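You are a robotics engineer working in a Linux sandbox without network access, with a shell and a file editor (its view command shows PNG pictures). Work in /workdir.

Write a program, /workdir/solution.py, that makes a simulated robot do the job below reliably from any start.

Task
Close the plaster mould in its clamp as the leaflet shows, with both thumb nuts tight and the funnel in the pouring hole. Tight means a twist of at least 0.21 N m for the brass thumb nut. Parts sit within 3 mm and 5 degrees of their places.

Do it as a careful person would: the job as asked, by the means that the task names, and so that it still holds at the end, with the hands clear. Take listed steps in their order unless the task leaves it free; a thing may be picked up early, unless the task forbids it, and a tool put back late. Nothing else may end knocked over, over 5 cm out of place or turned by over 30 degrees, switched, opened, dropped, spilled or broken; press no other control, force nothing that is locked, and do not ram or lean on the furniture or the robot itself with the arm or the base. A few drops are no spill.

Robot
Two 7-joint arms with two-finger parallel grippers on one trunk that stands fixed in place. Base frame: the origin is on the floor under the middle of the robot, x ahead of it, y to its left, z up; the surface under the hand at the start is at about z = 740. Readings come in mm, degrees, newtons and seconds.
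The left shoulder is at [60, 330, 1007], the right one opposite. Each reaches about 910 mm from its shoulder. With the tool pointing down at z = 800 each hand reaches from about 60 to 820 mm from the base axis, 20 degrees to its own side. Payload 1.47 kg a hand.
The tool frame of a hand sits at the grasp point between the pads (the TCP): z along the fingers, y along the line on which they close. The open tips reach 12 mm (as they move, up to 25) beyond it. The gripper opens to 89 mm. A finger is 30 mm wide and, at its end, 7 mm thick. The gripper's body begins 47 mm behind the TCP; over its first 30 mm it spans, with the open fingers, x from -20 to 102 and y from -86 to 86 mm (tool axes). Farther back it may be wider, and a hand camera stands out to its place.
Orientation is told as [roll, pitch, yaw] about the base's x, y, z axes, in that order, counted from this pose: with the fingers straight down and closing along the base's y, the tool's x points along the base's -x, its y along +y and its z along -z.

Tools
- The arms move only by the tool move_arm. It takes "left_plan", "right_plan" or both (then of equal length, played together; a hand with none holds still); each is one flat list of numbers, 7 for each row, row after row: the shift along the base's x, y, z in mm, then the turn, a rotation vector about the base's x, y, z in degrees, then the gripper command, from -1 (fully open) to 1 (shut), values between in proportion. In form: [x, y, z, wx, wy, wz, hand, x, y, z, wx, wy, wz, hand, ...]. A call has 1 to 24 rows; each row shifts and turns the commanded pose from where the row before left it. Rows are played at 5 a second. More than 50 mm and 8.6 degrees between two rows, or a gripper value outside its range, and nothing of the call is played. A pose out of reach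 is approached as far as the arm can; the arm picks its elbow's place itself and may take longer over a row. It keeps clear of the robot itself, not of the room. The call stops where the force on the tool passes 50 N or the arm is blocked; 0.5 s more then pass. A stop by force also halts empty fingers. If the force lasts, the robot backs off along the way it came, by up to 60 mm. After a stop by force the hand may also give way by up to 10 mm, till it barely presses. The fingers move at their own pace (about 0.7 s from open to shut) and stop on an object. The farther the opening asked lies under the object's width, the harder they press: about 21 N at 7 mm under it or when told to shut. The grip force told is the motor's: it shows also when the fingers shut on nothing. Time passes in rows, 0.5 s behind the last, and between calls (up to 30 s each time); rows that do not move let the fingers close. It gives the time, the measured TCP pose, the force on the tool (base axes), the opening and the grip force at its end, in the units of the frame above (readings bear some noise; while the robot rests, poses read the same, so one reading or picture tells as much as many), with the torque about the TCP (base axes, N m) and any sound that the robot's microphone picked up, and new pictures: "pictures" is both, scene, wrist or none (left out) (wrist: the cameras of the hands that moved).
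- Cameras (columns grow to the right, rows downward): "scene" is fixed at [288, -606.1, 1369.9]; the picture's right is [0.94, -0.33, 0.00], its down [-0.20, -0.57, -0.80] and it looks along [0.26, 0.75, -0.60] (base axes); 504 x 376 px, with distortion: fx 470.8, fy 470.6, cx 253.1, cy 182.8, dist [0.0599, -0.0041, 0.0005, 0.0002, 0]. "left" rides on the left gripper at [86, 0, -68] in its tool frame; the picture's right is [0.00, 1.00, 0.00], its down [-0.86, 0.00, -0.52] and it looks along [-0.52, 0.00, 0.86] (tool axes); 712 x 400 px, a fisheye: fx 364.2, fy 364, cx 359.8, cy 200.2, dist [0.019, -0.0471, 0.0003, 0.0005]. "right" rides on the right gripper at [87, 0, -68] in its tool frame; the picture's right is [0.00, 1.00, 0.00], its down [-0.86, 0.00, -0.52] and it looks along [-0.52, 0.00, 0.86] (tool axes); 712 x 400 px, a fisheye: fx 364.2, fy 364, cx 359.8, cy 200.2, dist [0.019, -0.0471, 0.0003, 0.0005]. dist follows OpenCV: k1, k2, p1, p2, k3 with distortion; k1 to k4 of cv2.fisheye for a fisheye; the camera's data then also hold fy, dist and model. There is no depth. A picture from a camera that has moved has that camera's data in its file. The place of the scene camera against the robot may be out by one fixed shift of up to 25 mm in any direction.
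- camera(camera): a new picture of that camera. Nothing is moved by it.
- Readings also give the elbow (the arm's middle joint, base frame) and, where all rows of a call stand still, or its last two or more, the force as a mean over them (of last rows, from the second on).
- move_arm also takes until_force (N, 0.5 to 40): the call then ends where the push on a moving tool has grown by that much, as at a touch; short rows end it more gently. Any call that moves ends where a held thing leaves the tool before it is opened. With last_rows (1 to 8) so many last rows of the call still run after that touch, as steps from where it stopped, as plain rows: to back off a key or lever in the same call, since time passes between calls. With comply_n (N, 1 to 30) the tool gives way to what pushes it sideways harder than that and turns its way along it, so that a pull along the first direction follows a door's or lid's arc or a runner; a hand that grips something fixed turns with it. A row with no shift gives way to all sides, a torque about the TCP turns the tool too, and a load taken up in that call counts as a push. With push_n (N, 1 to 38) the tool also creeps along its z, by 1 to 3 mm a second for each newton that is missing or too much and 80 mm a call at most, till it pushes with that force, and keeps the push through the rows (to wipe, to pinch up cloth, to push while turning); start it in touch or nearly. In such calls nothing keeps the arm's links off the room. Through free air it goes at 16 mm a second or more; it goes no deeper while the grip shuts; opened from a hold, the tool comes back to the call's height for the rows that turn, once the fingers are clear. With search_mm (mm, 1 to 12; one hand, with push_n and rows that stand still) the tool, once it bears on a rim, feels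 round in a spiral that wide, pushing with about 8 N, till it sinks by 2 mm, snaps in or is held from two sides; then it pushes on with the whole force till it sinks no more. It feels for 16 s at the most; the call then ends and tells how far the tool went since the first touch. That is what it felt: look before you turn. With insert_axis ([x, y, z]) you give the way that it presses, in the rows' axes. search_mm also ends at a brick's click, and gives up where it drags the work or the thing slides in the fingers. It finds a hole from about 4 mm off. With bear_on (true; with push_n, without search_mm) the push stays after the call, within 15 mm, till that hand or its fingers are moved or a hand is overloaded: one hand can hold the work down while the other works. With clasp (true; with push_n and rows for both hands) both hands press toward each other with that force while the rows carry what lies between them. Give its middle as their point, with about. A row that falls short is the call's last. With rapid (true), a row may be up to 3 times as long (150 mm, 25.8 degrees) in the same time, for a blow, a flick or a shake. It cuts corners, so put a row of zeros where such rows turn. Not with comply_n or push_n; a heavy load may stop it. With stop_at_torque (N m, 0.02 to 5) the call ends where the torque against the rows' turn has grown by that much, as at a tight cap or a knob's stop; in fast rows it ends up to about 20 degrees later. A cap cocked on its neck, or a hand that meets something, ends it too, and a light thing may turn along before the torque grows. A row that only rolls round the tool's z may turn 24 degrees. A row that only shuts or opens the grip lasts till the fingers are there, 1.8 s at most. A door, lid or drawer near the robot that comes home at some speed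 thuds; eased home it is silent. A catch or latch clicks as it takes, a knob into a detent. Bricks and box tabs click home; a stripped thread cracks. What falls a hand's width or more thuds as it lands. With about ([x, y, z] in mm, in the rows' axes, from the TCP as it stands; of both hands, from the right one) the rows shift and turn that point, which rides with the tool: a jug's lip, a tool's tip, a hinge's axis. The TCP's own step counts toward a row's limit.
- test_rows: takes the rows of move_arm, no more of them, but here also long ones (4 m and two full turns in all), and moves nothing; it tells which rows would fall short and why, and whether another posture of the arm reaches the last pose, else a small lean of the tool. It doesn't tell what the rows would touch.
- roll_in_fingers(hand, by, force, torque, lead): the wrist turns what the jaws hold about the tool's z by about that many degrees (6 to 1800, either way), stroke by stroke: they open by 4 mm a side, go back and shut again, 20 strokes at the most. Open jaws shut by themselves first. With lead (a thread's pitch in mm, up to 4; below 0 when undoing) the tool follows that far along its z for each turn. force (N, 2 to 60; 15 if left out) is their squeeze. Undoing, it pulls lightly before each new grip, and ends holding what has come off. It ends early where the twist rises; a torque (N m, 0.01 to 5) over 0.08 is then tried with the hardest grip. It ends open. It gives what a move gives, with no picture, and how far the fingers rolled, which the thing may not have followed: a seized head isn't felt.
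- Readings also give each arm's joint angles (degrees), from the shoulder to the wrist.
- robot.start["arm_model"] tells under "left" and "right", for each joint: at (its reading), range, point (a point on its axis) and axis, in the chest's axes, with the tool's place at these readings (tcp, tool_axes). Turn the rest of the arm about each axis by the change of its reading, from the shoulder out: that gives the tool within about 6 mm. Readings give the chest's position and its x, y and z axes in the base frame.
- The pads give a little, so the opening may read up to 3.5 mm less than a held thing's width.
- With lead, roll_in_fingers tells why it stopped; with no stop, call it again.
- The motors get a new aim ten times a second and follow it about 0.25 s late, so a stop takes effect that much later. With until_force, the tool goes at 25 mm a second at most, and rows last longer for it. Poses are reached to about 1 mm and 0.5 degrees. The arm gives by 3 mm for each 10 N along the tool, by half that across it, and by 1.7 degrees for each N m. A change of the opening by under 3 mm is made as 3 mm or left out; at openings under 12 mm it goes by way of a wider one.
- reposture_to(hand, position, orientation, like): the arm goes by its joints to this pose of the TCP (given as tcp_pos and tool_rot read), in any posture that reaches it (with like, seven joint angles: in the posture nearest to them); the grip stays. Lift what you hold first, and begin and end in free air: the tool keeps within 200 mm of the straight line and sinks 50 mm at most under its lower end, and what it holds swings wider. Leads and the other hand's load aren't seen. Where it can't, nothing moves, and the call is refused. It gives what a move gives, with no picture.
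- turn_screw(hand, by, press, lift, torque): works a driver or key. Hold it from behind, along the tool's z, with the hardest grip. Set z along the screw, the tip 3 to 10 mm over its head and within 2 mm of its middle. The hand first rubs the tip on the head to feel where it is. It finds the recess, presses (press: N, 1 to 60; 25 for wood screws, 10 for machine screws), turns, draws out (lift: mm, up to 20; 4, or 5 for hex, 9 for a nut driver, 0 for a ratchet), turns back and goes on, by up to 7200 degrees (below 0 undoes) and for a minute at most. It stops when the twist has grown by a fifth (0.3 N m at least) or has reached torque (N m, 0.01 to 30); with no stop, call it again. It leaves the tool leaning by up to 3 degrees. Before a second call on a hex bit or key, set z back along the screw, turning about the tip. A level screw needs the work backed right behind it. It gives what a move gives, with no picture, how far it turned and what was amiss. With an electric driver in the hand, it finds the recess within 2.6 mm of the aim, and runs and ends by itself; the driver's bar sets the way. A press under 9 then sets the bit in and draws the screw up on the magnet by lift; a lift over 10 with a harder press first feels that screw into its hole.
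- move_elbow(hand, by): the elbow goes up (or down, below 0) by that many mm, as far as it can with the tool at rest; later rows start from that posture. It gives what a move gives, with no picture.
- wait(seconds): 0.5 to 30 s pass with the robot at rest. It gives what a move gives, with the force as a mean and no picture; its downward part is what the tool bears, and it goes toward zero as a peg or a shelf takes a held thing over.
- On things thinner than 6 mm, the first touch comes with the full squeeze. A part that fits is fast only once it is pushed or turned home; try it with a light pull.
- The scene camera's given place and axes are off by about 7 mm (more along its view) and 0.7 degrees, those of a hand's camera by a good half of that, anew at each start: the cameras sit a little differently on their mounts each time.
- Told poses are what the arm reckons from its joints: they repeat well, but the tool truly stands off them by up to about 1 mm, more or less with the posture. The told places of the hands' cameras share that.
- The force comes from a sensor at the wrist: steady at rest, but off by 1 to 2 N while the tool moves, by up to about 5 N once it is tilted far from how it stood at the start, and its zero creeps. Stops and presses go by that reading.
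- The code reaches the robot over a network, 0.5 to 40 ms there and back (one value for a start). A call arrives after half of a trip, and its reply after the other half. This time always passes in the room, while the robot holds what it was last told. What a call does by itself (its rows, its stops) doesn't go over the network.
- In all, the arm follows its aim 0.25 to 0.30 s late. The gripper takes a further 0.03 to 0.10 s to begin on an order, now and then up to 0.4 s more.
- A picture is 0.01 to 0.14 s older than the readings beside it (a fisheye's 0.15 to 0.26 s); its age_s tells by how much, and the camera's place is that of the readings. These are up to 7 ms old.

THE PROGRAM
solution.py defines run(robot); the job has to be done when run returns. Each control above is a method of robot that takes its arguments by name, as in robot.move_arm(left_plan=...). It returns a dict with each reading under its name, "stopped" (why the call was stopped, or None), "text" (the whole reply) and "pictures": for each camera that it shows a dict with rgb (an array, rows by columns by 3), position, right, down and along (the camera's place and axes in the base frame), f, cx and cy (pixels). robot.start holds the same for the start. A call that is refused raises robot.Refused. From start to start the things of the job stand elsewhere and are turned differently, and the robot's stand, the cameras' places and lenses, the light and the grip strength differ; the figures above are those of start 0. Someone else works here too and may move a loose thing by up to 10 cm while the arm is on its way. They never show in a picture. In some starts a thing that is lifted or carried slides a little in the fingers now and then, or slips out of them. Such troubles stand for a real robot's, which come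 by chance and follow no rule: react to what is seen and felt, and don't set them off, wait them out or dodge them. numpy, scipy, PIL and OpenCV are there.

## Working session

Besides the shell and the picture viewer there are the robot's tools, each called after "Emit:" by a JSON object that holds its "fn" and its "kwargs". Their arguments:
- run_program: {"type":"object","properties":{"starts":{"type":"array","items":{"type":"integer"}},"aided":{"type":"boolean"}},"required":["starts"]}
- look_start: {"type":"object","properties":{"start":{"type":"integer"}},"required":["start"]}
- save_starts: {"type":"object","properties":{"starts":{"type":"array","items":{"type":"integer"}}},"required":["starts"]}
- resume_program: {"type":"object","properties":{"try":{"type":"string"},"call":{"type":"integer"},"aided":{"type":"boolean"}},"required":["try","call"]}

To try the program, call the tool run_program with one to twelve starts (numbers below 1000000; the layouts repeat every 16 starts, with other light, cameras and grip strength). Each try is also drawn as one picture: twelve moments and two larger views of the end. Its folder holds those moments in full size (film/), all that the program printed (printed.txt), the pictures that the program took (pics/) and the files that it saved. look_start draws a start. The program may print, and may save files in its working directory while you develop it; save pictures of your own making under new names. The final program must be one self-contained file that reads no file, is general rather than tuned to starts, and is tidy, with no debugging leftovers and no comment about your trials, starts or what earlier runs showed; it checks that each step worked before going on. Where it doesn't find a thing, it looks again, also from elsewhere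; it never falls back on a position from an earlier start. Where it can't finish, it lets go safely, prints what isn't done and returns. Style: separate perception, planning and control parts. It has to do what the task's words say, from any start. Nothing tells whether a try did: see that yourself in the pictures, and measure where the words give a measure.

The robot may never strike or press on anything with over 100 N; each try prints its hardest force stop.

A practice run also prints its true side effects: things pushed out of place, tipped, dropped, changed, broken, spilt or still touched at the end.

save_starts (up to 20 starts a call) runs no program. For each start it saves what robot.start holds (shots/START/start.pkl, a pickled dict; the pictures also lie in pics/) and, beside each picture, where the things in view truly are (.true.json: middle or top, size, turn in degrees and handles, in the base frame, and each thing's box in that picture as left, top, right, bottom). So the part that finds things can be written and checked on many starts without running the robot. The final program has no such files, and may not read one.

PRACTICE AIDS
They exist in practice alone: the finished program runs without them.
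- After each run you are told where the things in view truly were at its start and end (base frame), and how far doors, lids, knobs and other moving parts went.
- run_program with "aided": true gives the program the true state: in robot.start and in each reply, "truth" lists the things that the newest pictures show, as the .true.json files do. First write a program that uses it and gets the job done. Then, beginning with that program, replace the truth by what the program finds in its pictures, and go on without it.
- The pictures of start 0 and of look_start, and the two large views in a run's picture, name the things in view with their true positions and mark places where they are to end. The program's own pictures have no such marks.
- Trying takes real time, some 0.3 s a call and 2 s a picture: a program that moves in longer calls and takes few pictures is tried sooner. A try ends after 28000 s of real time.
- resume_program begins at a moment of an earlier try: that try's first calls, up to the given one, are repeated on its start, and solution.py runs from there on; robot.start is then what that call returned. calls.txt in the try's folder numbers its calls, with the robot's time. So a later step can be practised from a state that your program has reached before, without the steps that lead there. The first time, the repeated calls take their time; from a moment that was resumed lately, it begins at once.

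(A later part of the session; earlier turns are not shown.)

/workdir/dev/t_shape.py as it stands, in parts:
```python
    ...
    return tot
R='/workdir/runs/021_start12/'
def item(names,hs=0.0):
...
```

```bash
cd /workdir/dev; cat p4_ctrl.py p5_job.py
```

```text
# ======================================================================================
# Control
# ======================================================================================

FULLY_OPEN = 88.8
TOUCH_GIVE = 0.5
PRESS_FORCE = 8.0


class Trouble(Exception):
    """A step did not go as planned; the job may be taken up again after a new look."""


class Arm:
    """One arm with its gripper and camera. Heights are counted so that the table lies at TABLE."""

    def __init__(self, robot, side):
        self.robot, self.side = robot, side
        self.chain = Chain(robot.start, side)
        self.datum = np.zeros(3)
        self.calibrated = False
        self.load = None
        self.read(robot.start)
        self.aim = self.pose
        self.asked_opening = FULLY_OPEN
        self.camera = Camera(robot.start["pictures"][side], self.pose)
        self.camera.balance(robot.start["pictures"][side]["rgb"])

    def read(self, reply):
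        self.reply = reply
        self.pose = shift(*self.datum) @ shift(*reply[self.side + "_tcp_pos"])
        self.pose[:3, :3] = Rotation.from_euler("xyz", reply[self.side + "_tool_rot"], degrees=True).as_matrix()
        self.pose = self.pose @ TOOL_DOWN
        self.joints = np.array(reply[self.side + "_joint angles"])
        self.force = np.array(reply[self.side + "_wrist_force"])
        self.moment = np.array(reply[self.side + "_moment"])
        self.opening = reply[self.side + "_width"]
        return reply["stopped"]

    def play(self, steps, **options):
        """Play rows of shift and turn; returns why the robot stopped early, or None."""
        command = float(np.clip(1 - 2 * self.asked_opening / FULLY_OPEN, -1, 1))
        for first in range(0, len(steps), 24):
            rows = steps[first:first + 24]
            plan = [value for step in rows for value in (*map(float, step), command)]
            stopped = self.read(self.robot.move_arm(**{self.side + "_plan": plan}, **options))
            if stopped:
                self.aim = self.pose
                return stopped
            for step in rows:
                self.aim = moved(self.aim, step)
        return None

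    def follow(self, poses, stride=40.0, **options):
        """Go through the poses, `stride` mm a row at most."""
        steps = []
        for start, goal in zip([self.aim, *poses], poses):
            step = offset(start, goal)
            count = int(max(np.linalg.norm(step[:3]) / stride, np.linalg.norm(step[3:]) / 8.0)) + 1
            steps += [step / count] * count
        return self.play(steps, **options)

    def go(self, *poses, stride=40.0):
        """Move through free air."""
        for path in (poses, poses[-1:]):
            stopped = self.follow(path, stride)
            if stopped:
                raise Trouble(f"the {self.side} arm was {stopped}")
            if np.linalg.norm(offset(self.pose, poses[-1])) < 3:
                return
            self.aim = self.pose
        raise Trouble(f"the {self.side} arm fell short of its pose")

    def feel(self, goal, force=3.0, stride=1.5):
        """Creep toward a pose until the tool meets something; returns whether it did."""
        stopped = self.follow([goal], stride, until_force=force)
        if stopped and "as was asked" not in stopped:
            raise Trouble(f"the {self.side} arm was {stopped}")
        return bool(stopped)

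    def settle(self, goal, across=0.45, tries=3):
        """Go to a pose by the readings, working off the error that the joints' friction leaves."""
        for attempt in range(tries):
            error = offset(self.pose, goal)
            if np.hypot(*error[:2]) < across and abs(error[2]) < 0.8 and np.linalg.norm(error[3:]) < 0.5:
                break
            self.aim = moved(goal, -error * (0.7 if attempt else 1.0))
            self.go(goal, stride=12.0)
        self.aim = goal

    def press(self, rows=8, **options):
        """Press the held part straight down."""
        stopped = self.play([np.zeros(6)] * rows, push_n=PRESS_FORCE, insert_axis=[0, 0, -1], **options)
        self.aim = self.pose
        if self.opening < 3:
            raise Trouble(f"the {self.side} arm was {stopped}")

    def seek(self):
        """Press down and feel round until the held part sinks into its place."""
        self.press(2, search_mm=3)

    def screw(self, degrees, torque):
        """Turn what lies between the fingers clockwise; returns how far, and whether the torque was reached."""
        stopped = self.read(self.robot.roll_in_fingers(
            hand=self.side, by=float(np.clip(degrees, 6, 1800)), force=15, torque=torque, lead=THREAD_PITCH))
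        self.aim, self.asked_opening, self.load = self.pose, self.opening, None
        return self.reply["fingers rolled"], "torque asked" in (stopped or "")

    def posture(self, pose):
        joints = self.chain.solve(pose)
        if joints is None:
            raise Trouble(f"a pose is out of the {self.side} arm's reach")
        return joints

    def glide(self, goal, skin, terrain):
        """Go to a pose on a line that keeps the given points on the tool over everything."""
        path = self.chain.sweep(self.aim, self.joints, goal, self.posture(goal))
        self.go(*[terrain.skirt(raised(pose, skin, CARRY_HEIGHT), skin) for pose in path[:-1]], goal)

    def travel(self, goal, terrain):
        """Go by the joints to a pose in free air, into the posture with the elbow up."""
        joints, skin = self.posture(goal), gripper_skin(30.0)
        if any(terrain.headroom(apply(pose, skin)) < 25 for pose in self.chain.swing(self.joints, joints)):
            return self.glide(goal, skin, terrain)
        angles = Rotation.from_matrix((goal @ TOOL_DOWN)[:3, :3]).as_euler("xyz", degrees=True)
        try:
            stopped = self.read(self.robot.reposture_to(
                hand=self.side, position=(goal[:3, 3] - self.datum).tolist(),
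                orientation=angles.tolist(), like=joints.tolist()))
        except self.robot.Refused:
            return self.glide(goal, skin, terrain)
        self.aim = self.pose if stopped else goal
        if stopped:
            raise Trouble(f"the {self.side} arm was {stopped}")

    def rise(self):
        high = self.chain.overhead(self.aim)
        if high[2, 3] > self.aim[2, 3] + 1:
            self.go(high)

    def transit(self, goal, opening, terrain):
        """Go up, over and down to a pose, with empty fingers."""
        self.rise()
        self.grip(opening)
        high = self.chain.overhead(goal)
        self.travel(high, terrain)
        if high[2, 3] > goal[2, 3] + 1:
            self.go(goal, stride=25.0)

    def holds(self, shape):
        return abs(self.opening - shape.width + 1) < 3.5

    def grip(self, opening):
        if opening != self.asked_opening:
            self.asked_opening = opening
            self.play([np.zeros(6)])

    def shift_datum(self, by):
        self.datum += by
        self.read(self.reply)
        self.aim = shift(*by) @ self.aim

    def match_readings(self, views, tools):
        """Remove the fixed offset between the tool's readings and the camera's, from pictures at several yaws."""
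        design = np.vstack([np.c_[np.eye(3)[:, :2], tool[:3, :3]] for tool in tools])
        gaps = np.concatenate([view.told[:3, 3] - tool[:3, 3] for view, tool in zip(views, tools)])
        numbers = np.linalg.lstsq(design, gaps, rcond=None)[0]
        self.shift_datum(np.r_[numbers[:2], 0.0])
        self.camera.mount[:3, 3] = numbers[2:]

    def rest(self):
        self.read(self.robot.wait(seconds=0.5))

    def look(self):
        self.rest()
        picture = self.robot.camera(camera=self.side)["pictures"][self.side]
        return View(self.camera, picture, self.opening, self.datum[2])

    def upright(self, x, y, z, yaw):
        """A pose with the fingers down; the yaw counts outward, which is the way the wrist can turn."""
        return shift(x, y, z) @ turn(Z, self.chain.outward * yaw) @ TOOL_DOWN

    def mirrored(self, x, y, z, yaw):
        return self.upright(x, self.chain.outward * y, z, yaw)



# Poses of the left hand as (x, y, z, yaw); the right hand's are their mirror images.
PARK = (380, 330, 1080, 40)
OVERVIEWS = [(480, 30, 1010, 10), (400, 70, 1060, 10), (570, 90, 990, 10)]
SURVEY_POSES = [(660, 80, 930, 5), (520, 80, 930, 5), (370, 70, 930, 5),
                (370, 250, 930, 15), (520, 310, 930, 20), (690, 280, 930, 20)]
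SURVEY_SHIFTS = [(0, 0, 0, 0), (-30, 40, 15, 15), (10, -30, 20, 30)]

TIGHT_TORQUE = 0.30
ATTEMPTS = 14
MOVES_PER_STEP = 10


class Job:
    """Works through the leaflet's steps with both arms, one at a time."""

    def __init__(self, robot):
        self.arms = {side: Arm(robot, side) for side in ("left", "right")}
        self.chains = {side: arm.chain for side, arm in self.arms.items()}
        self.scene = Scene()
        self.active = None
        self.nut_grips = {}
        self.tight = False

    # ---- Getting about

    def terrain(self):
        return Terrain(self.scene.clutter, self.scene.things() if self.scene.base else [])

    def reach(self, arm, goal, opening=FULLY_OPEN):
        """Bring an empty hand to a pose, with the other arm parked."""
        if self.active not in (None, arm):
            self.park(self.active)
        self.active = arm
        arm.transit(goal, opening, self.terrain())

    def park(self, arm):
        arm.transit(arm.mirrored(*PARK), FULLY_OPEN, self.terrain())
        self.active = None

    # ---- Looking around

    def spot_base(self, arm):
        for overview in OVERVIEWS:
            self.reach(arm, arm.mirrored(*overview))
            base = Survey([arm.look()]).find(BASE)
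            if base:
                return base
        raise Trouble("the clamp's base is nowhere to be seen")

    def touch_plate(self, arm, base):
        """Learn the height of the base's plate with shut fingers; returns a view of them just over it."""
        spot = base.pose[:3, 3] + 15 * unit((arm.chain.shoulder - base.pose[:3, 3]) * (1, 1, 0))
        yaw = 10 + (arm.chain.outward * heading(base.pose) - 10) % 180
        touch = arm.upright(*spot[:2], TABLE + BASE.height + tip_reach(0), yaw)
        if arm.chain.solve(shift(z=70) @ touch) is None:
            return None
        self.reach(arm, shift(z=70) @ touch, 0)
        if arm.feel(shift(z=10) @ touch, 4.0, 5.0) or not arm.feel(shift(z=-8) @ touch, 2.5, 1.0):
            raise Trouble("the base's plate is not where it was seen")
        arm.rest()
        arm.shift_datum((touch[2, 3] - TOUCH_GIVE - arm.pose[2, 3]) * Z)
        arm.go(shift(z=3) @ touch)
        return arm.look()

    def calibrate_arm(self, arm):
        """Find the table's height by touch, and the camera's true mount from pictures of the base."""
        base = self.spot_base(arm)
        fingers = self.touch_plate(arm, base)
        toward = (arm.chain.shoulder - base.pose[:3, 3]) * (1, 1, 0)
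        spot = base.pose[:3, 3] + unit(toward) * max(0, np.linalg.norm(toward) - 660)
        views, tools = [], []
        for height, yaw in ((880, 170), (880, 90), (880, 10), (980, 10)):
            self.reach(arm, arm.upright(*spot[:2], height, yaw))
            views.append(arm.look())
            tools.append(arm.pose)
        arm.match_readings(views, tools)
        fit = calibrate(arm.camera, views, base)
        if not fit.good(0.85):
            raise Trouble(f"the {arm.side} camera could not be calibrated")
        if fingers:
            if np.linalg.norm((fingers.tool - fit.pose)[:2, 3]) > 30:
                raise Trouble("the fingers missed the middle of the base's plate")
            centre_on_fingers(fingers)
        self.scene.base = Thing(BASE, fit.pose)
        arm.calibrated = True

    def survey(self, attempt):
        """Picture the whole table with both hands, from other places each time, and find everything anew."""
        views = []
        for arm in sorted(self.arms.values(), key=lambda arm: arm is not self.active):
            if not arm.calibrated:
                self.calibrate_arm(arm)
            for pose in OVERVIEWS[:1] + SURVEY_POSES:
                self.reach(arm, arm.mirrored(*np.add(pose, SURVEY_SHIFTS[attempt % len(SURVEY_SHIFTS)])))
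                views.append(arm.look())
        if not self.scene.update(Survey(views)):
            raise Trouble("the clamp's base is nowhere to be seen")

    # ---- Moving one part

    def pick(self, arm, move):
        """Take the move's thing, unless it turns out to lie so far off that the move needs a new plan."""
        thing, shape = move.thing, move.thing.shape
        others = self.scene.things(thing)
        in_part = inverse(thing.pose) @ move.pick
        self.reach(arm, shift(z=CARRY_HEIGHT - TABLE) @ move.pick, shape.width + FINGER_ROOM)
        views = [arm.look()]
        fit = refind(thing, views[0], others)
        if not fit.good(0.7):
            raise Trouble(f"the {shape.name} is not where it was")
        off = np.linalg.norm(offset(thing.pose, fit.pose))
        thing.pose = fit.pose
        if off > 7:
            return
        arm.settle(shift(z=45) @ thing.pose @ in_part, 0.8, 2)
        if arm.feel(shift(z=0.7) @ thing.pose @ in_part, 4.0, 4.0):
            raise Trouble(f"a finger met something beside the {shape.name}")
        views.insert(0, arm.look())
        fit = fit_resting(thing, views, 1.5, reaches=(7, 5, 3, 2, 2), others=others, tolerance=1.5)
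        if not fit.good(0.7):
            raise Trouble(f"the {shape.name} is not between the fingers")
        thing.pose = fit.pose
        arm.settle(thing.pose @ in_part, 0.6, 2)
        arm.grip(0)
        view = arm.look()
        if not arm.holds(shape):
            arm.grip(shape.width + FINGER_ROOM)
            raise Trouble(f"the fingers did not close on the {shape.name}")
        pose = placed(view.tool @ inverse(move.grip), thing.pose[:3, 3])
        pose = shift(*-apply(inverse(view.tool), pose[:3, 3])[1] * view.tool[:3, 1]) @ pose
        fit = fit_pose(shape.squeezed(arm.opening), pose, [view], (1, 0.2, 0.3, 0.3, 0.3, 0.5),
                       axes=view.tool, tolerance=1.5)
        arm.load = Thing(shape, inverse(view.tool) @ fit.pose)
        self.scene.loose.remove(thing)

    def carry(self, arm, goal):
        """Lift the held part and bring it over its goal."""
        shape, held = arm.load.shape, arm.load.pose
        skin = np.vstack([gripper_skin(shape.width), apply(held, part_skin(shape))])
        arm.go(raised(arm.aim, skin, CARRY_HEIGHT), stride=15.0)
        arm.glide(raised(shift(z=25) @ goal @ inverse(held), skin, CARRY_HEIGHT), skin, self.terrain())

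    def check_load(self, arm):
        """See how the held part lies in the fingers; returns the view."""
        view = arm.look()
        fit = fit_held(arm.load, view)
        if not arm.holds(arm.load.shape) or not fit.good(0.35):
            raise Trouble(f"the {arm.load.shape.name} has slipped")
        arm.load.pose = fit.pose
        return view

    def aim_at(self, arm, slot):
        """Look at the held part and at its seat; returns the tool's pose with the part seated."""
        view = self.check_load(arm)
        part = Thing(slot.shape, view.tool @ arm.load.pose)
        if not self.scene.refit([view], slot.guide, [part]):
            raise Trouble("the clamp is not where it was")
        return aligned(slot.shape, self.scene.seat(slot), part.pose) @ inverse(arm.load.pose)

    def lower_into(self, arm, slot):
        """Bring the held part down into its slot by sight, and by feel if it catches."""
        for _ in range(2):
            arm.settle(shift(z=slot.entry + 8) @ self.aim_at(arm, slot), tries=1)
            tool = self.aim_at(arm, slot)
            home = tool[2, 3] + slot.start
            arm.settle(shift(z=slot.entry + 3) @ tool)
            arm.feel(shift(z=slot.start - 3) @ tool, 4.0, 1.2)
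            arm.press()
            room = slot.entry - slot.start
            if arm.pose[2, 3] - home > min(room / 2, 3.0):
                arm.seek()
            if arm.pose[2, 3] - home < min(room / 2, 4.0):
                return
            arm.go(shift(z=slot.entry + 10) @ tool, stride=6.0)
        raise Trouble(f"the {slot.shape.name} does not go into its place")

    def release(self, arm, shape):
        arm.grip(shape.width + FINGER_ROOM)
        arm.load = None
        arm.go(shift(z=45) @ arm.aim, stride=10.0)

    def confirm(self, arm, slot, height=0.0):
        """See from two heights that a part which was let go of sits in its slot."""
        views = [arm.look()]
        arm.rise()
        views.append(arm.look())
        if not (self.scene.refit(views, held=[Thing(slot.shape, self.scene.seat(slot))])
                and self.scene.review(slot, views, height)):
            raise Trouble(f"the {slot.shape.name} does not sit in its place")

    def fit_part(self, arm, slot):
        self.lower_into(arm, slot)
        if slot.shape is NUT:
            self.nut_grips[slot] = arm, heading(inverse(self.scene.base.pose) @ arm.aim @ TOOL_DOWN)
            self.run_down(arm, slot.start)
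        self.release(arm, slot.shape)
        self.confirm(arm, slot)

    def set_down(self, arm, goal):
        """Put the held part on the table."""
        shape = arm.load.shape
        self.check_load(arm)
        tool = goal @ inverse(arm.load.pose)
        early = arm.feel(shift(z=8) @ tool, 4.0, 4.0)
        if early:
            raise Trouble(f"something is in the way of setting the {shape.name} down")
        arm.feel(shift(z=-4) @ tool, 3.0, 1.0)
        self.release(arm, shape)
        self.scene.loose.append(Thing(shape, goal))

    # ---- The nuts

    @staticmethod
    def run_down(arm, height):
        """Spin a nut down until it just meets the bar, which then stays level while the other one goes on."""
        while height > 0.4:
            rolled, tight = arm.screw((height - 0.2) / THREAD_PITCH * 360, TIGHT_TORQUE)
            if tight or rolled < 6:
                return
            height -= rolled / 360 * THREAD_PITCH

    def straddle(self, slot):
        """Bring open fingers around a nut on its stud; returns the arm."""
        arm, yaw = self.nut_grips[slot]
        self.reach(arm, shift(z=40) @ plan_nut_grip(self.scene, slot, yaw), NUT.width + FINGER_ROOM)
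        views = [arm.look()]
        if not (self.scene.refit(views) and self.scene.review(slot, views, self.scene.height(slot))):
            raise Trouble("a nut is not on its stud")
        tool = plan_nut_grip(self.scene, slot, yaw)
        arm.settle(shift(z=18) @ tool, 0.8, 2)
        if arm.feel(tool, 4.0, 3.0):
            raise Trouble("a finger met something beside a nut")
        arm.settle(tool)
        return arm

    def tighten(self, slots):
        """Tighten the nuts in turn, until one holds the torque without turning after the other was tightened."""
        for slot in slots:
            if self.scene.height(slot) > 2.0:
                arm = self.straddle(slot)
                self.run_down(arm, self.scene.height(slot))
                self.release(arm, NUT)
                self.confirm(arm, slot)
        other_tight = False
        for slot in itertools.islice(itertools.cycle(slots), 8):
            arm = self.straddle(slot)
            rolled, tight = arm.screw(720, TIGHT_TORQUE)
            self.release(arm, NUT)
            self.confirm(arm, slot)
            tight = tight and self.scene.height(slot) < 2.5
            if tight and other_tight and rolled < 20:
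                self.tight = True
                return
            other_tight = tight
        raise Trouble("the nuts do not get tight")

    # ---- The whole job

    def do_step(self, step):
        for _ in range(MOVES_PER_STEP):
            slots = [slot for slot in step if slot not in self.scene.fitted]
            if not slots:
                return
            move = plan_step(self.chains, self.scene, slots)
            if move is None:
                raise Trouble(f"no {step[0].shape.name} is seen within reach")
            arm = self.arms[move.side]
            self.pick(arm, move)
            if arm.load:
                self.carry(arm, move.goal)
                if move.slot:
                    self.fit_part(arm, move.slot)
                else:
                    self.set_down(arm, move.goal)
        raise Trouble(f"the {step[0].shape.name} does not get to its place")

    def empty_hand(self):
        """After trouble, put a part that is still held on the table and lift the hand."""
        arm = self.active
        if arm is None:
            return
        arm.rest()
        if arm.load and arm.opening > 3:
            goal = plan_set_down(self.chains, self.scene, arm.side, arm.load, arm.pose @ arm.load.pose)
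            if goal is not None:
                self.carry(arm, goal)
                self.set_down(arm, goal)
        arm.load = None
        arm.rise()

    def work(self):
        """Do the job, with a new look at the table after each trouble."""
        for arm in self.arms.values():
            self.park(arm)
        for attempt in range(ATTEMPTS):
            try:
                self.empty_hand()
                self.survey(attempt)
                for step in STEPS:
                    self.do_step(step)
                    if step[0].shape is NUT and not self.tight:
                        self.tighten(step[::-1])
                return
            except Trouble as trouble:
                print(f"Looking again, as {trouble}.")

    def finish(self):
        self.empty_hand()
        if self.active:
            self.park(self.active)
        undone = [f"a {slot.shape.name} is not in its place" for slot in self.scene.vacancies()]
        undone += [] if self.tight else ["the nuts are not tight"]
        print("Not done: " + "; ".join(undone) + "." if undone else "The mould is closed, clamped and has its funnel.")


def run(robot):
    job = Job(robot)
    job.work()
    job.finish()
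```

```bash
cd /workdir/dev; cat x_dbg.py tlib.py mont.py mk.sh; awk '{print}' /tmp/mon.txt | awk 'NR%8==1'
```

```text
import pickle, time, sys, builtins
_LOGF = open('log.txt', 'w')
def print(*a): builtins.print(*a, file=_LOGF, flush=True)
say = builtins.print
np.set_printoptions(precision=2, suppress=True, linewidth=170)
class Proxy:
    def __init__(self, robot): self._r = robot; self.n = 0; self.start = robot.start; self.Refused = robot.Refused
    def __getattr__(self, k):
        f = getattr(self._r, k)
        def g(**kw):
            self.n += 1
            return f(**kw)
        return g
ROBOT = [None]; QUIET = [False]; NPIC = [0]
def overlay(view, shape, pose, others, name):
    rel = inverse(view.pose) @ pose
    tr = trace_edges(view, shape, rel, 2, others)
    if not len(tr.points): return
    px = view.camera.project(apply(rel, tr.points)); ok = tr.found & (np.abs(tr.misses(view.camera, rel)) < 1.5)
    lo = np.maximum(px.min(0) - 40, 0).astype(int); hi = np.minimum(px.max(0) + 40, (712, 400)).astype(int)
    k = int(np.clip(700 / (hi - lo).max(), 1, 6))
    im = cv2.resize(np.uint8(np.clip(view.image[lo[1]:hi[1], lo[0]:hi[0], ::-1], 0, 255)), None, fx=k, fy=k, interpolation=cv2.INTER_CUBIC)
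    for p, o in zip(px, ok): cv2.circle(im, tuple(int(v) for v in ((p - lo + 0.5) * k - 0.5).round()), 1, (0, 255, 0) if o else (0, 0, 255), -1)
    cv2.imwrite(name, im)
_fit_pose = fit_pose
def fit_pose(shape, pose, views, slack, reaches=(8, 5, 3, 2, 2), others=(), axes=None, tolerance=1.0):
    fit = _fit_pose(shape, pose, views, slack, reaches, others, axes, tolerance)
    if tolerance != 1.8 and views:
        NPIC[0] += 1; name = f'f{NPIC[0]:03d}_{shape.name.split()[0 if "half" in shape.name else -1]}'
        A = np.eye(4) if axes is None else axes
        mid = shift(z=shape.height / 2); d = offset(inverse(A) @ pose @ mid, inverse(A) @ fit.pose @ mid)
        print(f'   [{ROBOT[0].n}] {name} {"hand" if axes is not None else "rest"} d={d} s={fit.support:.2f} n={fit.count}')
        overlay(views[0], shape, fit.pose, others, name + '.png')
        v = views[0]
        pickle.dump(dict(shape=shape.name, pose=pose, fit=fit.pose, slack=slack, reaches=reaches, axes=axes, others=[(o.shape.name, o.pose) for o in others],
                         view=dict(told=v.told, rgb=np.uint8((v.image / v.camera.gains).round()), opening=v.opening), cam=dict(v.camera.__dict__)), open(name + '.pkl', 'wb'))
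    return fit
SHAPES = {s.name: s for s in (BASE, BLUE, PINK, BAR, HOLDER, PIN, NUT, FUNNEL)}
SLOTS = [s for st in STEPS for s in st]
def save_state(job, extra=None):
    sc = job.scene
    st = dict(start={k: v for k, v in ROBOT[0].start.items() if k != 'truth'}, n=ROBOT[0].n, active=job.active and job.active.side, extra=extra, tight=job.tight, grips={SLOTS.index(k): (v[0].side, v[1]) for k, v in job.nut_grips.items()},
              arms={s: dict(datum=a.datum, aim=a.aim, asked=a.asked_opening, load=a.load and (a.load.shape.name, a.load.pose), cam=dict(a.camera.__dict__)) for s, a in job.arms.items()},
              base=sc.base.pose, fitted={SLOTS.index(k): v for k, v in sc.fitted.items()}, loose=[(t.shape.name, t.pose) for t in sc.loose], clutter=np.float16(sc.clutter))
    pickle.dump(st, open(f'state{ROBOT[0].n}.pkl', 'wb')); print('STATE', ROBOT[0].n)
def load_state(robot, path):
    st = pickle.load(open(path, 'rb')); now = robot.start; robot.start = st['start']; robot.n = st['n']
    job = Job(robot); sc = job.scene
    for s, a in job.arms.items():
        d = st['arms'][s]; a.datum = d['datum']; a.aim = d['aim']; a.asked_opening = d['asked']; a.camera.__dict__.update(d['cam']); a.calibrated = True; a.load = d.get('load') and Thing(SHAPES[d['load'][0]], d['load'][1])
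    for a in job.arms.values(): a.rest()
    job.active = job.arms.get(st['active']); sc.base = Thing(BASE, st['base']); sc.fitted = {SLOTS[k]: v for k, v in st['fitted'].items()}
    sc.loose = [Thing(SHAPES[n], p) for n, p in st['loose']]; sc.clutter = np.float32(st['clutter'])
    job.tight = st.get('tight', False); job.nut_grips = {SLOTS[k]: (job.arms[v[0]], v[1]) for k, v in st.get('grips', {}).items()}
    return job, st['extra']
_settle = Arm.settle
def settle(self, goal, *a, **kw):
    log = []; play = self.play
    def p(steps, **o):
        r = play(steps, **o); e = offset(goal, self.pose); log.append('(%.1f %.1f %.1f %.1f)' % (*e[:3], np.linalg.norm(e[3:]))); return r
    self.play = p
    try: _settle(self, goal, *a, **kw)
    finally: del self.play
    print('   settle', ''.join(log))
Arm.settle = settle

LOG = []
def note(*a):
    line = ' '.join(str(x) for x in a); LOG.append(line); print(f'[{ROBOT[0].n}]', line)
def wrap(cls, name, before=None, after=None):
    f = getattr(cls, name)
    def g(self, *a, **k):
        if before: before(self, *a, **k)
        r = f(self, *a, **k)
        if after: after(self, r, *a, **k)
        return r
    setattr(cls, name, g)
short = lambda shape: shape.name.split()[0 if 'half' in shape.name else -1]
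_plan_step = plan_step
def plan_step(chains, scene, slots):
    t = time.process_time(); m = _plan_step(chains, scene, slots); t = time.process_time() - t
    if m: note(f'{short(m.thing.shape)}:{m.side[0]}' + (f' c{m.cost:.0f}' if m.cost > 2 else '') + (f' t{tilt_of(m.pick):.0f}/{tilt_of(m.goal @ m.grip):.0f}' if tilt_of(m.pick) > 1 else '') + ('' if m.slot else f' STAGE{m.goal[:2,3].round()} up{m.goal[2,2]:.1f}') + (f' {t:.0f}s' if t > 5 else ''))
    return m
def dump_views(views, name):
    pickle.dump([dict(told=v.told, rgb=np.uint8((v.image / v.camera.gains).round()), opening=v.opening, cam=dict(v.camera.__dict__)) for v in views], open(name, 'wb'))
def after_update(self, r, survey):
    note('survey', r, 'missing', sorted(set(short(s.shape) for s in self.vacancies() if sum(t.shape is s.shape for t in self.loose) < sum(o.shape is s.shape for o in self.vacancies()))))
    for t in self.loose: print('      ', t.shape.name, t.middle().round(1), f'yaw {heading(t.pose):.0f} up {t.pose[2,2]:.2f}')
def before_update(self, survey):
    dump_views(survey.views, f'survey{ROBOT[0].n}.pkl')
    pickle.dump(dict(base=self.base.pose, fitted={SLOTS.index(k): v for k, v in self.fitted.items()}), open(f'before{ROBOT[0].n}.pkl', 'wb'))
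wrap(Scene, 'update', before_update, after_update)
wrap(Job, 'survey', None, lambda self, r, *a: save_state(self))
wrap(Job, 'confirm', None, lambda self, r, *a: save_state(self))
wrap(Job, 'set_down', None, lambda self, r, *a: save_state(self))
wrap(Arm, 'press', lambda self, *a, **k: setattr(self, 'z1', self.pose), lambda self, r, *a, **k: print('   press', offset(self.z1, self.pose), self.force, self.reply['stopped']))
wrap(Arm, 'seek', lambda self: setattr(self, 'z0', self.pose), lambda self, r: note('seek', offset(self.z0, self.pose)[:3].round(1)))
wrap(Arm, 'screw', None, lambda self, r, d, t: (note(f'screw {r[0]:.0f}{"T" if r[1] else ""}' + (f' ({self.reply["stopped"]})' if self.reply["stopped"] and not r[1] else ''))))
wrap(Arm, 'feel', None, lambda self, r, goal, *a, **k: print(f'   feel {r}', offset(goal, self.pose), self.force))
_fit_held = fit_held
def fit_held(load, view):
    fit = _fit_held(load, view); mid = shift(z=load.shape.height / 2); d = offset(load.pose @ mid, fit.pose @ mid)
    if np.linalg.norm(d) > 1.2: note('slid', d.round(1), f's{fit.support:.2f}')
    return fit
_init = Trouble.__init__
def trouble_init(self, *a): _init(self, *a); note('TROUBLE', *a)
Trouble.__init__ = trouble_init
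def summary():
    say(' | '.join(LOG))
_run = run
def run(robot):
    ROBOT[0] = Proxy(robot)
    try: _run(ROBOT[0])
    finally: summary()
import sys,time,pickle,json,re
src=''.join(open(f'/workdir/dev/{n}.py').read() for n in ('p0_head','p1_parts','p2_percep','p3_plan')); exec(compile(src,'all','exec'))
open('/tmp/all.py','w').write(src)
np.set_printoptions(precision=2,suppress=True,linewidth=170)
def truth(s):
    out={}
    for c in ['scene','right','left']:
        for t in json.load(open(f'/workdir/shots/{s}/pics/000_{c}.true.json'))['things']: out[(t['name'],tuple(t['centre']))]=t
    return list(out.values())
def mkcam(d):
    c=Camera.__new__(Camera); c.__dict__.update(d); return c
def mkview(c,d):
    v=View.__new__(View); v.camera=c; v.opening=d['opening']; v.told=d['told']; v.image=np.float32(d['rgb'])*c.gains; return v
def load(s):
    d=pickle.load(open(f'/workdir/surveys/{s}.pkl','rb')); out={}
    for side in d:
        c=mkcam(d[side]['cam'])
        out[side]=dict(cam=c,cal=[mkview(c,x) for x in d[side]['cal']],sur=[mkview(c,x) for x in d[side]['sur']],base=d[side]['base'])
    return out
KEY={'clamp base':'clamp base','blue half':'blue','pink half':'pink','clamp bar':'clamp bar','pin holder':'pin holder','guide pin':'guide pin','thumb nut':'thumb nut','funnel':'funnel'}
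SHAPES = {s.name: s for s in (BASE, BLUE, PINK, BAR, HOLDER, PIN, NUT, FUNNEL)}
def loadfit(path):
    d=pickle.load(open(path,'rb')); d['v']=mkview(mkcam(d['cam']),d['view']); d['shape']=SHAPES[d['shape']]; d['others']=[Thing(SHAPES[n],p) for n,p in d['others']]; return d
def overlay(view, shape, pose, others, name=None, size=700):
    rel = inverse(view.pose) @ pose
    tr = trace_edges(view, shape, rel, 2, others)
    px = view.camera.project(apply(rel, tr.points)); ok = tr.found & (np.abs(tr.misses(view.camera, rel)) < 1.5)
    lo = np.maximum(px.min(0) - 40, 0).astype(int); hi = np.minimum(px.max(0) + 40, (712, 400)).astype(int)
    k = int(np.clip(size / (hi - lo).max(), 1, 6))
    im = cv2.resize(np.uint8(np.clip(view.image[lo[1]:hi[1], lo[0]:hi[0], ::-1], 0, 255)), None, fx=k, fy=k, interpolation=cv2.INTER_CUBIC)
    for p, o in zip(px, ok): cv2.circle(im, tuple(int(v) for v in ((p - lo + 0.5) * k - 0.5).round()), 1, (0, 255, 0) if o else (0, 0, 255), -1)
    if name: cv2.imwrite(name, im)
    return im
import cv2,numpy as np,glob,sys
# mont.py dir size cols key...
d,size,cols=sys.argv[1],int(sys.argv[2]),int(sys.argv[3])
fs=[g for k in sys.argv[4:] for g in sorted(glob.glob(f'{d}/{k}*.png'))]
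out=np.zeros((size*((len(fs)+cols-1)//cols),size*cols,3),np.uint8)
for k,f in enumerate(fs):
    i=cv2.imread(f); s=size/max(i.shape[:2]); i=cv2.resize(i,(min(size,int(i.shape[1]*s)),min(size,int(i.shape[0]*s))),interpolation=cv2.INTER_AREA if s<1 else cv2.INTER_CUBIC)
    y,x=k//cols*size,k%cols*size; out[y:y+i.shape[0],x:x+i.shape[1]]=i; cv2.putText(out,f.split('/')[-1][:-4],(x+4,y+16),0,0.55,(0,255,255),1)
cv2.imwrite('/tmp/m.png',out)
#!/bin/bash
cd /workdir/dev; cat p0_head.py p1_parts.py p2_percep.py p3_plan.py p4_ctrl.py p5_job.py "$@" > ../solution.py; python3 -m py_compile ../solution.py && wc -l ../solution.py
07:27:47 334 0 0.59
07:31:47 1431 36 0.24
07:35:48 2934 36 3.07
07:39:48 3141 36 1.37
07:43:49 3126 36 1.39
07:47:49 2885 33 0.70
07:51:49 2937 33 1.19
07:55:49 2885 33 0.70
07:59:50 2886 33 0.50
08:03:50 2261 24 0.49
08:07:50 1785 18 0.35
08:11:50 1056 9 0.14
08:15:50 551 3 0.12
08:19:51 355 0 0.03
```

```bash
cd /workdir/runs; for s in 98 99 101 103 104 105 106 107 109 110 111 112; do echo "=== $s"; grep -B3 TROUBLE 023_start$s/log.txt | grep -v '^--' | cut -c1-150 | head -24; done
```

```text
=== 98
STATE 173
[173] pin:l
   [180] f027_pin rest d=[0.57 0.89 0.   0.   0.   0.  ] s=0.62 n=44
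[180] TROUBLE the guide pin is not where it was
STATE 226
[226] pin:l
   [232] f031_pin rest d=[0.25 0.05 0.   0.   0.   0.  ] s=0.68 n=48
[232] TROUBLE the guide pin is not where it was
STATE 278
[278] pin:l
   [284] f035_pin rest d=[0.76 1.03 0.   0.   0.   0.  ] s=0.68 n=48
[284] TROUBLE the guide pin is not where it was
STATE 330
[330] pin:l
   [336] f039_pin rest d=[0.33 0.97 0.   0.   0.   0.  ] s=0.65 n=46
[336] TROUBLE the guide pin is not where it was
STATE 382
[382] pin:l
   [388] f043_pin rest d=[0.73 1.37 0.   0.   0.   0.  ] s=0.67 n=48
[388] TROUBLE the guide pin is not where it was
=== 99
   settle (0.4 0.3 0.3 0.1)
   feel False [ 0.14  0.34 -0.41  0.09  0.05  0.02] [-0.4  0.5  0.3]
   [149] f015_pin rest d=[-0.05 -0.2  -0.23  0.    0.    0.  ] s=0.68 n=92
[149] TROUBLE the guide pin is not between the fingers
STATE 195
[195] pin:r c3 t10/10 6s
   [201] f019_pin rest d=[-0.02  0.6   0.    0.    0.    0.  ] s=0.67 n=45
[201] TROUBLE the guide pin is not where it was
   [298] f038_pin hand d=[ 0. -0. -0.  0. -0.  0.] s=0.00 n=0
   [303] f039_pin hand d=[ 0. -0.  0. -0.  0.  0.] s=0.00 n=0
   [303] f040_pin hand d=[ 0. -0.  0. -0.  0.  0.] s=0.00 n=0
[303] TROUBLE the guide pin has slipped
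Looking again, as the guide pin has slipped.
   [309] f041_pin hand d=[-0.03 -0.   -0.25  0.   -0.    0.01] s=0.19 n=13
   [309] f042_pin hand d=[-0.32 -0.   -0.01  0.    0.25  0.01] s=0.21 n=14
[309] TROUBLE the guide pin has slipped
Looking again, as the guide pin has slipped.
   [314] f043_pin hand d=[-0.02 -0.01 -0.2   0.   -0.    0.02] s=0.19 n=13
   [314] f044_pin hand d=[-0.25 -0.01 -0.02  0.    0.18  0.02] s=0.19 n=13
[314] TROUBLE the guide pin has slipped
Looking again, as the guide pin has slipped.
   [319] f045_pin hand d=[-0.03 -0.01 -0.27  0.   -0.    0.01] s=0.19 n=13
   [319] f046_pin hand d=[-0.3  -0.01 -0.03  0.    0.15  0.02] s=0.19 n=13
[319] TROUBLE the guide pin has slipped
=== 101
   settle (0.4 0.3 -0.4 0.2)
   feel False [ 0.22  0.24 -0.61  0.02  0.14  0.06] [ 0.2 -0.6  0.1]
   [119] f004_blue rest d=[0.01 0.   0.02 0.   0.   0.  ] s=0.50 n=196
[119] TROUBLE the blue half is not between the fingers
   [300] f056_pink rest d=[ 0.99  0.64 -0.34 -0.35  0.03  0.03] s=1.00 n=359
STATE 300
[300] bar:r
[301] TROUBLE a pose is out of the right arm's reach
=== 103
   [251] f053_bar rest d=[ 0.42  0.88 -0.13  0.    0.   -0.05] s=1.00 n=206
   settle (-0.1 -0.2 0.0 0.4)
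   feel True [ 0.36 -0.57  5.8   0.19 -0.05 -0.24] [-0.8  0.4  2.3]
[253] TROUBLE a finger met something beside the clamp bar
=== 104
STATE 142
[142] pin:l
   [147] f014_pin rest d=[-1.    0.48  0.    0.    0.    0.  ] s=0.69 n=48
[147] TROUBLE the guide pin is not where it was
STATE 193
[193] pin:l
   [199] f018_pin rest d=[-0.89  1.93  0.    0.    0.    0.  ] s=0.67 n=47
[199] TROUBLE the guide pin is not where it was
=== 105
=== 106
[210] seek [-0.8  0.9 -2.1]
   [218] f046_base rest d=[ 0.08  0.26 -0.18 -0.    0.   -0.04] s=0.97 n=403
   [218] f047_pin rest d=[ 0.06 -0.11 -1.54  0.05  0.69  0.  ] s=0.51 n=40
[218] TROUBLE the guide pin does not sit in its place
       thumb nut [428.9 185.  747.5] yaw 0 up 1.00
       thumb nut [683.4  -5.6 747.5] yaw 0 up 1.00
STATE 263
[263] TROUBLE no guide pin is seen within reach
       thumb nut [428.8 184.8 747.5] yaw 0 up 1.00
       thumb nut [684.2  -6.1 747.5] yaw 0 up 1.00
STATE 307
[307] TROUBLE no guide pin is seen within reach
       thumb nut [683.3  -5.9 747.5] yaw 0 up 1.00
       thumb nut [428.9 184.9 747.5] yaw 0 up 1.00
STATE 351
[351] TROUBLE no guide pin is seen within reach
       thumb nut [429.  184.7 747.5] yaw 0 up 1.00
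       thumb nut [683.5  -5.7 747.5] yaw 0 up 1.00
STATE 395
[395] TROUBLE no guide pin is seen within reach
       thumb nut [428.8 185.  747.5] yaw 0 up 1.00
       thumb nut [684.   -5.9 747.5] yaw 0 up 1.00
STATE 439
[439] TROUBLE no guide pin is seen within reach
=== 107
STATE 142
[142] pin:l
   [147] f014_pin rest d=[-0.36  0.68  0.    0.    0.    0.  ] s=0.62 n=44
[147] TROUBLE the guide pin is not where it was
STATE 193
[193] pin:l
   [199] f018_pin rest d=[0.   0.59 0.   0.   0.   0.  ] s=0.62 n=44
[199] TROUBLE the guide pin is not where it was
STATE 245
[245] pin:l
   [251] f022_pin rest d=[0.74 0.47 0.   0.   0.   0.  ] s=0.59 n=42
[251] TROUBLE the guide pin is not where it was
STATE 297
[297] pin:l
   [303] f026_pin rest d=[0.67 1.8  0.   0.   0.   0.  ] s=0.62 n=44
[303] TROUBLE the guide pin is not where it was
   settle (0.7 -1.1 -0.7 0.4)(-0.1 0.7 -0.1 0.3)
   feel False [-0.47  0.55 -0.9  -0.07  0.35  0.1 ] [-0.1  0.  -0.1]
   [360] f031_pin rest d=[-0.18 -0.3  -0.52  0.    0.    0.  ] s=0.66 n=93
[360] TROUBLE the guide pin is not between the fingers
STATE 406
[406] pin:l
   [412] f035_pin rest d=[0.36 0.5  0.   0.   0.   0.  ] s=0.59 n=42
[412] TROUBLE the guide pin is not where it was
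=== 109
   [177] f025_base rest d=[ 0.02  0.23 -0.2  -0.    0.   -0.01] s=0.99 n=388
   [177] f026_pin rest d=[-0.57 -0.46 -0.23  0.17 -0.32 -0.  ] s=1.00 n=82
STATE 177
[177] TROUBLE no guide pin is seen within reach
       thumb nut [690.8 292.2 747.5] yaw 0 up 1.00
       thumb nut [569.   60.2 747.5] yaw 0 up 1.00
STATE 222
[222] TROUBLE no guide pin is seen within reach
   [285] f037_pin hand d=[-0.02  0.    0.4   0.   -0.6  -0.  ] s=0.52 n=36
   [285] f038_base rest d=[-0.15 -0.25 -0.98 -0.    0.    0.45] s=0.88 n=207
   [285] f039_blue rest d=[-0.23  0.82  0.   -0.    0.   -0.02] s=0.92 n=104
[287] TROUBLE the right arm fell short of its pose
   [357] f047_pin hand d=[ 0.03  0.03  0.01  0.   -0.    0.  ] s=0.28 n=19
   [361] f048_pin hand d=[-0.03  0.02 -0.31  0.    0.01  0.  ] s=0.28 n=19
   [361] f049_pin hand d=[-0.65  0.02  0.34  0.    0.96  0.  ] s=0.33 n=23
[361] TROUBLE the guide pin has slipped
   [430] f057_pin hand d=[-0.11  0.07  0.   -0.    0.01  0.  ] s=0.29 n=20
   [434] f058_pin hand d=[-0.02  0.01 -0.21  0.    0.01 -0.  ] s=0.23 n=16
   [434] f059_pin hand d=[-0.05  0.01 -0.01  0.    1.18 -0.  ] s=0.23 n=16
[434] TROUBLE the guide pin has slipped
   [503] f067_pin hand d=[-0.34  0.   -0.02 -0.01 -0.   -0.  ] s=0.35 n=24
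   [507] f068_pin hand d=[-0.03  0.02 -0.23  0.    0.01  0.  ] s=0.32 n=22
   [507] f069_pin hand d=[-0.62  0.02  0.52 -0.    1.59  0.  ] s=0.33 n=23
[507] TROUBLE the guide pin has slipped
=== 110
   settle (-0.6 0.0 -0.5 0.4)
   feel False [ 0.15 -0.27 -0.93 -0.25  0.26 -0.1 ] [-0.3 -0.2  0.2]
   [119] f004_blue rest d=[ 0.02 -0.    0.05  0.    0.   -0.  ] s=0.50 n=196
[119] TROUBLE the blue half is not between the fingers
   [207] f019_pin rest d=[ 0.57  0.05 -1.09  0.    0.    0.  ] s=0.91 n=128
   settle (-0.2 -0.1 0.1 0.0)
   [211] f020_pin hand d=[-0.16 -0.01 -0.01 -0.01 -0.   -0.  ] s=0.43 n=30
[213] TROUBLE the left arm was stopped in row 4 (left hand): the held thing left the tool; the commanded pose is now the measured one
   [322] f043_pin rest d=[ 0.21  0.02 -0.37  0.    0.    0.  ] s=0.86 n=121
   settle 
   [325] f044_pin hand d=[ 0.61 -0.06  0.05  0.01  0.    0.  ] s=0.39 n=27
[326] TROUBLE the left arm was stopped in row 5 (left hand): the held thing left the tool; the commanded pose is now the measured one
   [471] f080_bar rest d=[-0.07  0.08 -0.13  0.    0.    0.01] s=1.00 n=374
   settle (-0.1 0.1 -0.6 0.1)
   [475] f081_bar hand d=[ 0.41 -0.06  0.12  0.   -0.29  0.2 ] s=0.93 n=140
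[477] TROUBLE the right arm was stopped in row 14 (right hand): the held thing left the tool; the commanded pose is now the measured one
=== 111
   [115] f003_blue rest d=[-0.36  0.71  0.73  0.    0.    0.05] s=1.00 n=196
   settle (0.4 0.1 0.1 0.1)
   feel True [ 0.55  0.09  4.95 -0.07 -0.19 -0.  ] [-0.5  0.2  1.4]
[117] TROUBLE a finger met something beside the blue half
STATE 255
[255] pin:l
   [259] f035_pin rest d=[-0.89  0.51  0.    0.    0.    0.  ] s=0.67 n=47
[259] TROUBLE the guide pin is not where it was
STATE 305
[305] pin:l c28 STAGE[542.  96.] up0.0 5s
   [311] f039_pin rest d=[-1.55 -1.91  0.   -0.   -0.    2.09] s=0.51 n=34
[311] TROUBLE the guide pin is not where it was
STATE 357
[357] pin:l
   [363] f043_pin rest d=[-0.31  0.27  0.    0.    0.    0.  ] s=0.65 n=46
[363] TROUBLE the guide pin is not where it was
STATE 409
[409] pin:l
   [415] f047_pin rest d=[-0.74  0.24  0.    0.    0.    0.  ] s=0.68 n=48
[415] TROUBLE the guide pin is not where it was
STATE 461
[461] pin:l c28 STAGE[542.  96.] up0.0 5s
   [467] f051_pin rest d=[-1.14 -1.22  0.    0.   -0.   -1.54] s=0.52 n=35
[467] TROUBLE the guide pin is not where it was
=== 112
STATE 175
[175] pin:r c4 t10/10
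   [182] f027_pin rest d=[0.37 1.13 0.   0.   0.   0.  ] s=0.66 n=44
[182] TROUBLE the guide pin is not where it was
   settle (-0.1 -0.3 -0.2 0.2)
   feel False [ 0.13 -0.02 -0.71  0.07  0.07  0.42] [0.5 0.1 0. ]
   [238] f032_pin rest d=[ 0.08 -0.48 -0.62  0.    0.    0.  ] s=0.70 n=95
[238] TROUBLE the guide pin is not between the fingers
STATE 284
[284] pin:r c4 t10/10
   [290] f036_pin rest d=[0.55 1.28 0.   0.   0.   0.  ] s=0.69 n=46
[290] TROUBLE the guide pin is not where it was
STATE 336
[336] pin:r c4 t10/10
   [342] f040_pin rest d=[0.39 1.24 0.   0.   0.   0.  ] s=0.69 n=46
[342] TROUBLE the guide pin is not where it was
   [427] f057_pink rest d=[-0.18  0.52  0.68  0.    0.   -0.09] s=1.00 n=180
   settle (-0.6 0.6 -0.1 0.1)(0.4 -0.3 -0.5 0.2)
   feel True [ 0.18 -0.02 10.01 -0.04 -0.09  0.02] [0.2 0.3 1.3]
[430] TROUBLE a finger met something beside the pink half
   [602] f104_base rest d=[ 0.25  0.31 -0.46 -0.   -0.    0.15] s=1.00 n=227
   [602] f105_nut rest d=[ 0.    0.3  -0.04  0.74  0.16  0.  ] s=0.89 n=237
STATE 602
[602] TROUBLE a pose is out of the right arm's reach
```

```bash
cd /workdir/dev; python3 - <<'E'
import cv2,numpy as np
fs=['023_start98/f027_pin','023_start99/f015_pin','023_start104/f014_pin','023_start107/f014_pin','023_start111/f035_pin','023_start111/f039_pin','023_start112/f027_pin','023_start112/f032_pin','023_start109/f047_pin','023_start110/f020_pin','023_start99/f041_pin','023_start106/f047_pin']
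size=380;cols=4
out=np.zeros((size*3,size*cols,3),np.uint8)
for k,f in enumerate(fs):
    i=cv2.imread('/workdir/runs/'+f+'.png'); s=size/max(i.shape[:2]); i=cv2.resize(i,(min(size,int(i.shape[1]*s)),min(size,int(i.shape[0]*s))),interpolation=cv2.INTER_AREA)
    y,x=k//cols*size,k%cols*size; out[y:y+i.shape[0],x:x+i.shape[1]]=i; cv2.putText(out,f[4:],(x+4,y+16),0,0.55,(0,255,255),1)
cv2.imwrite('/tmp/m.png',out)
E
```

```text
(no output)
```

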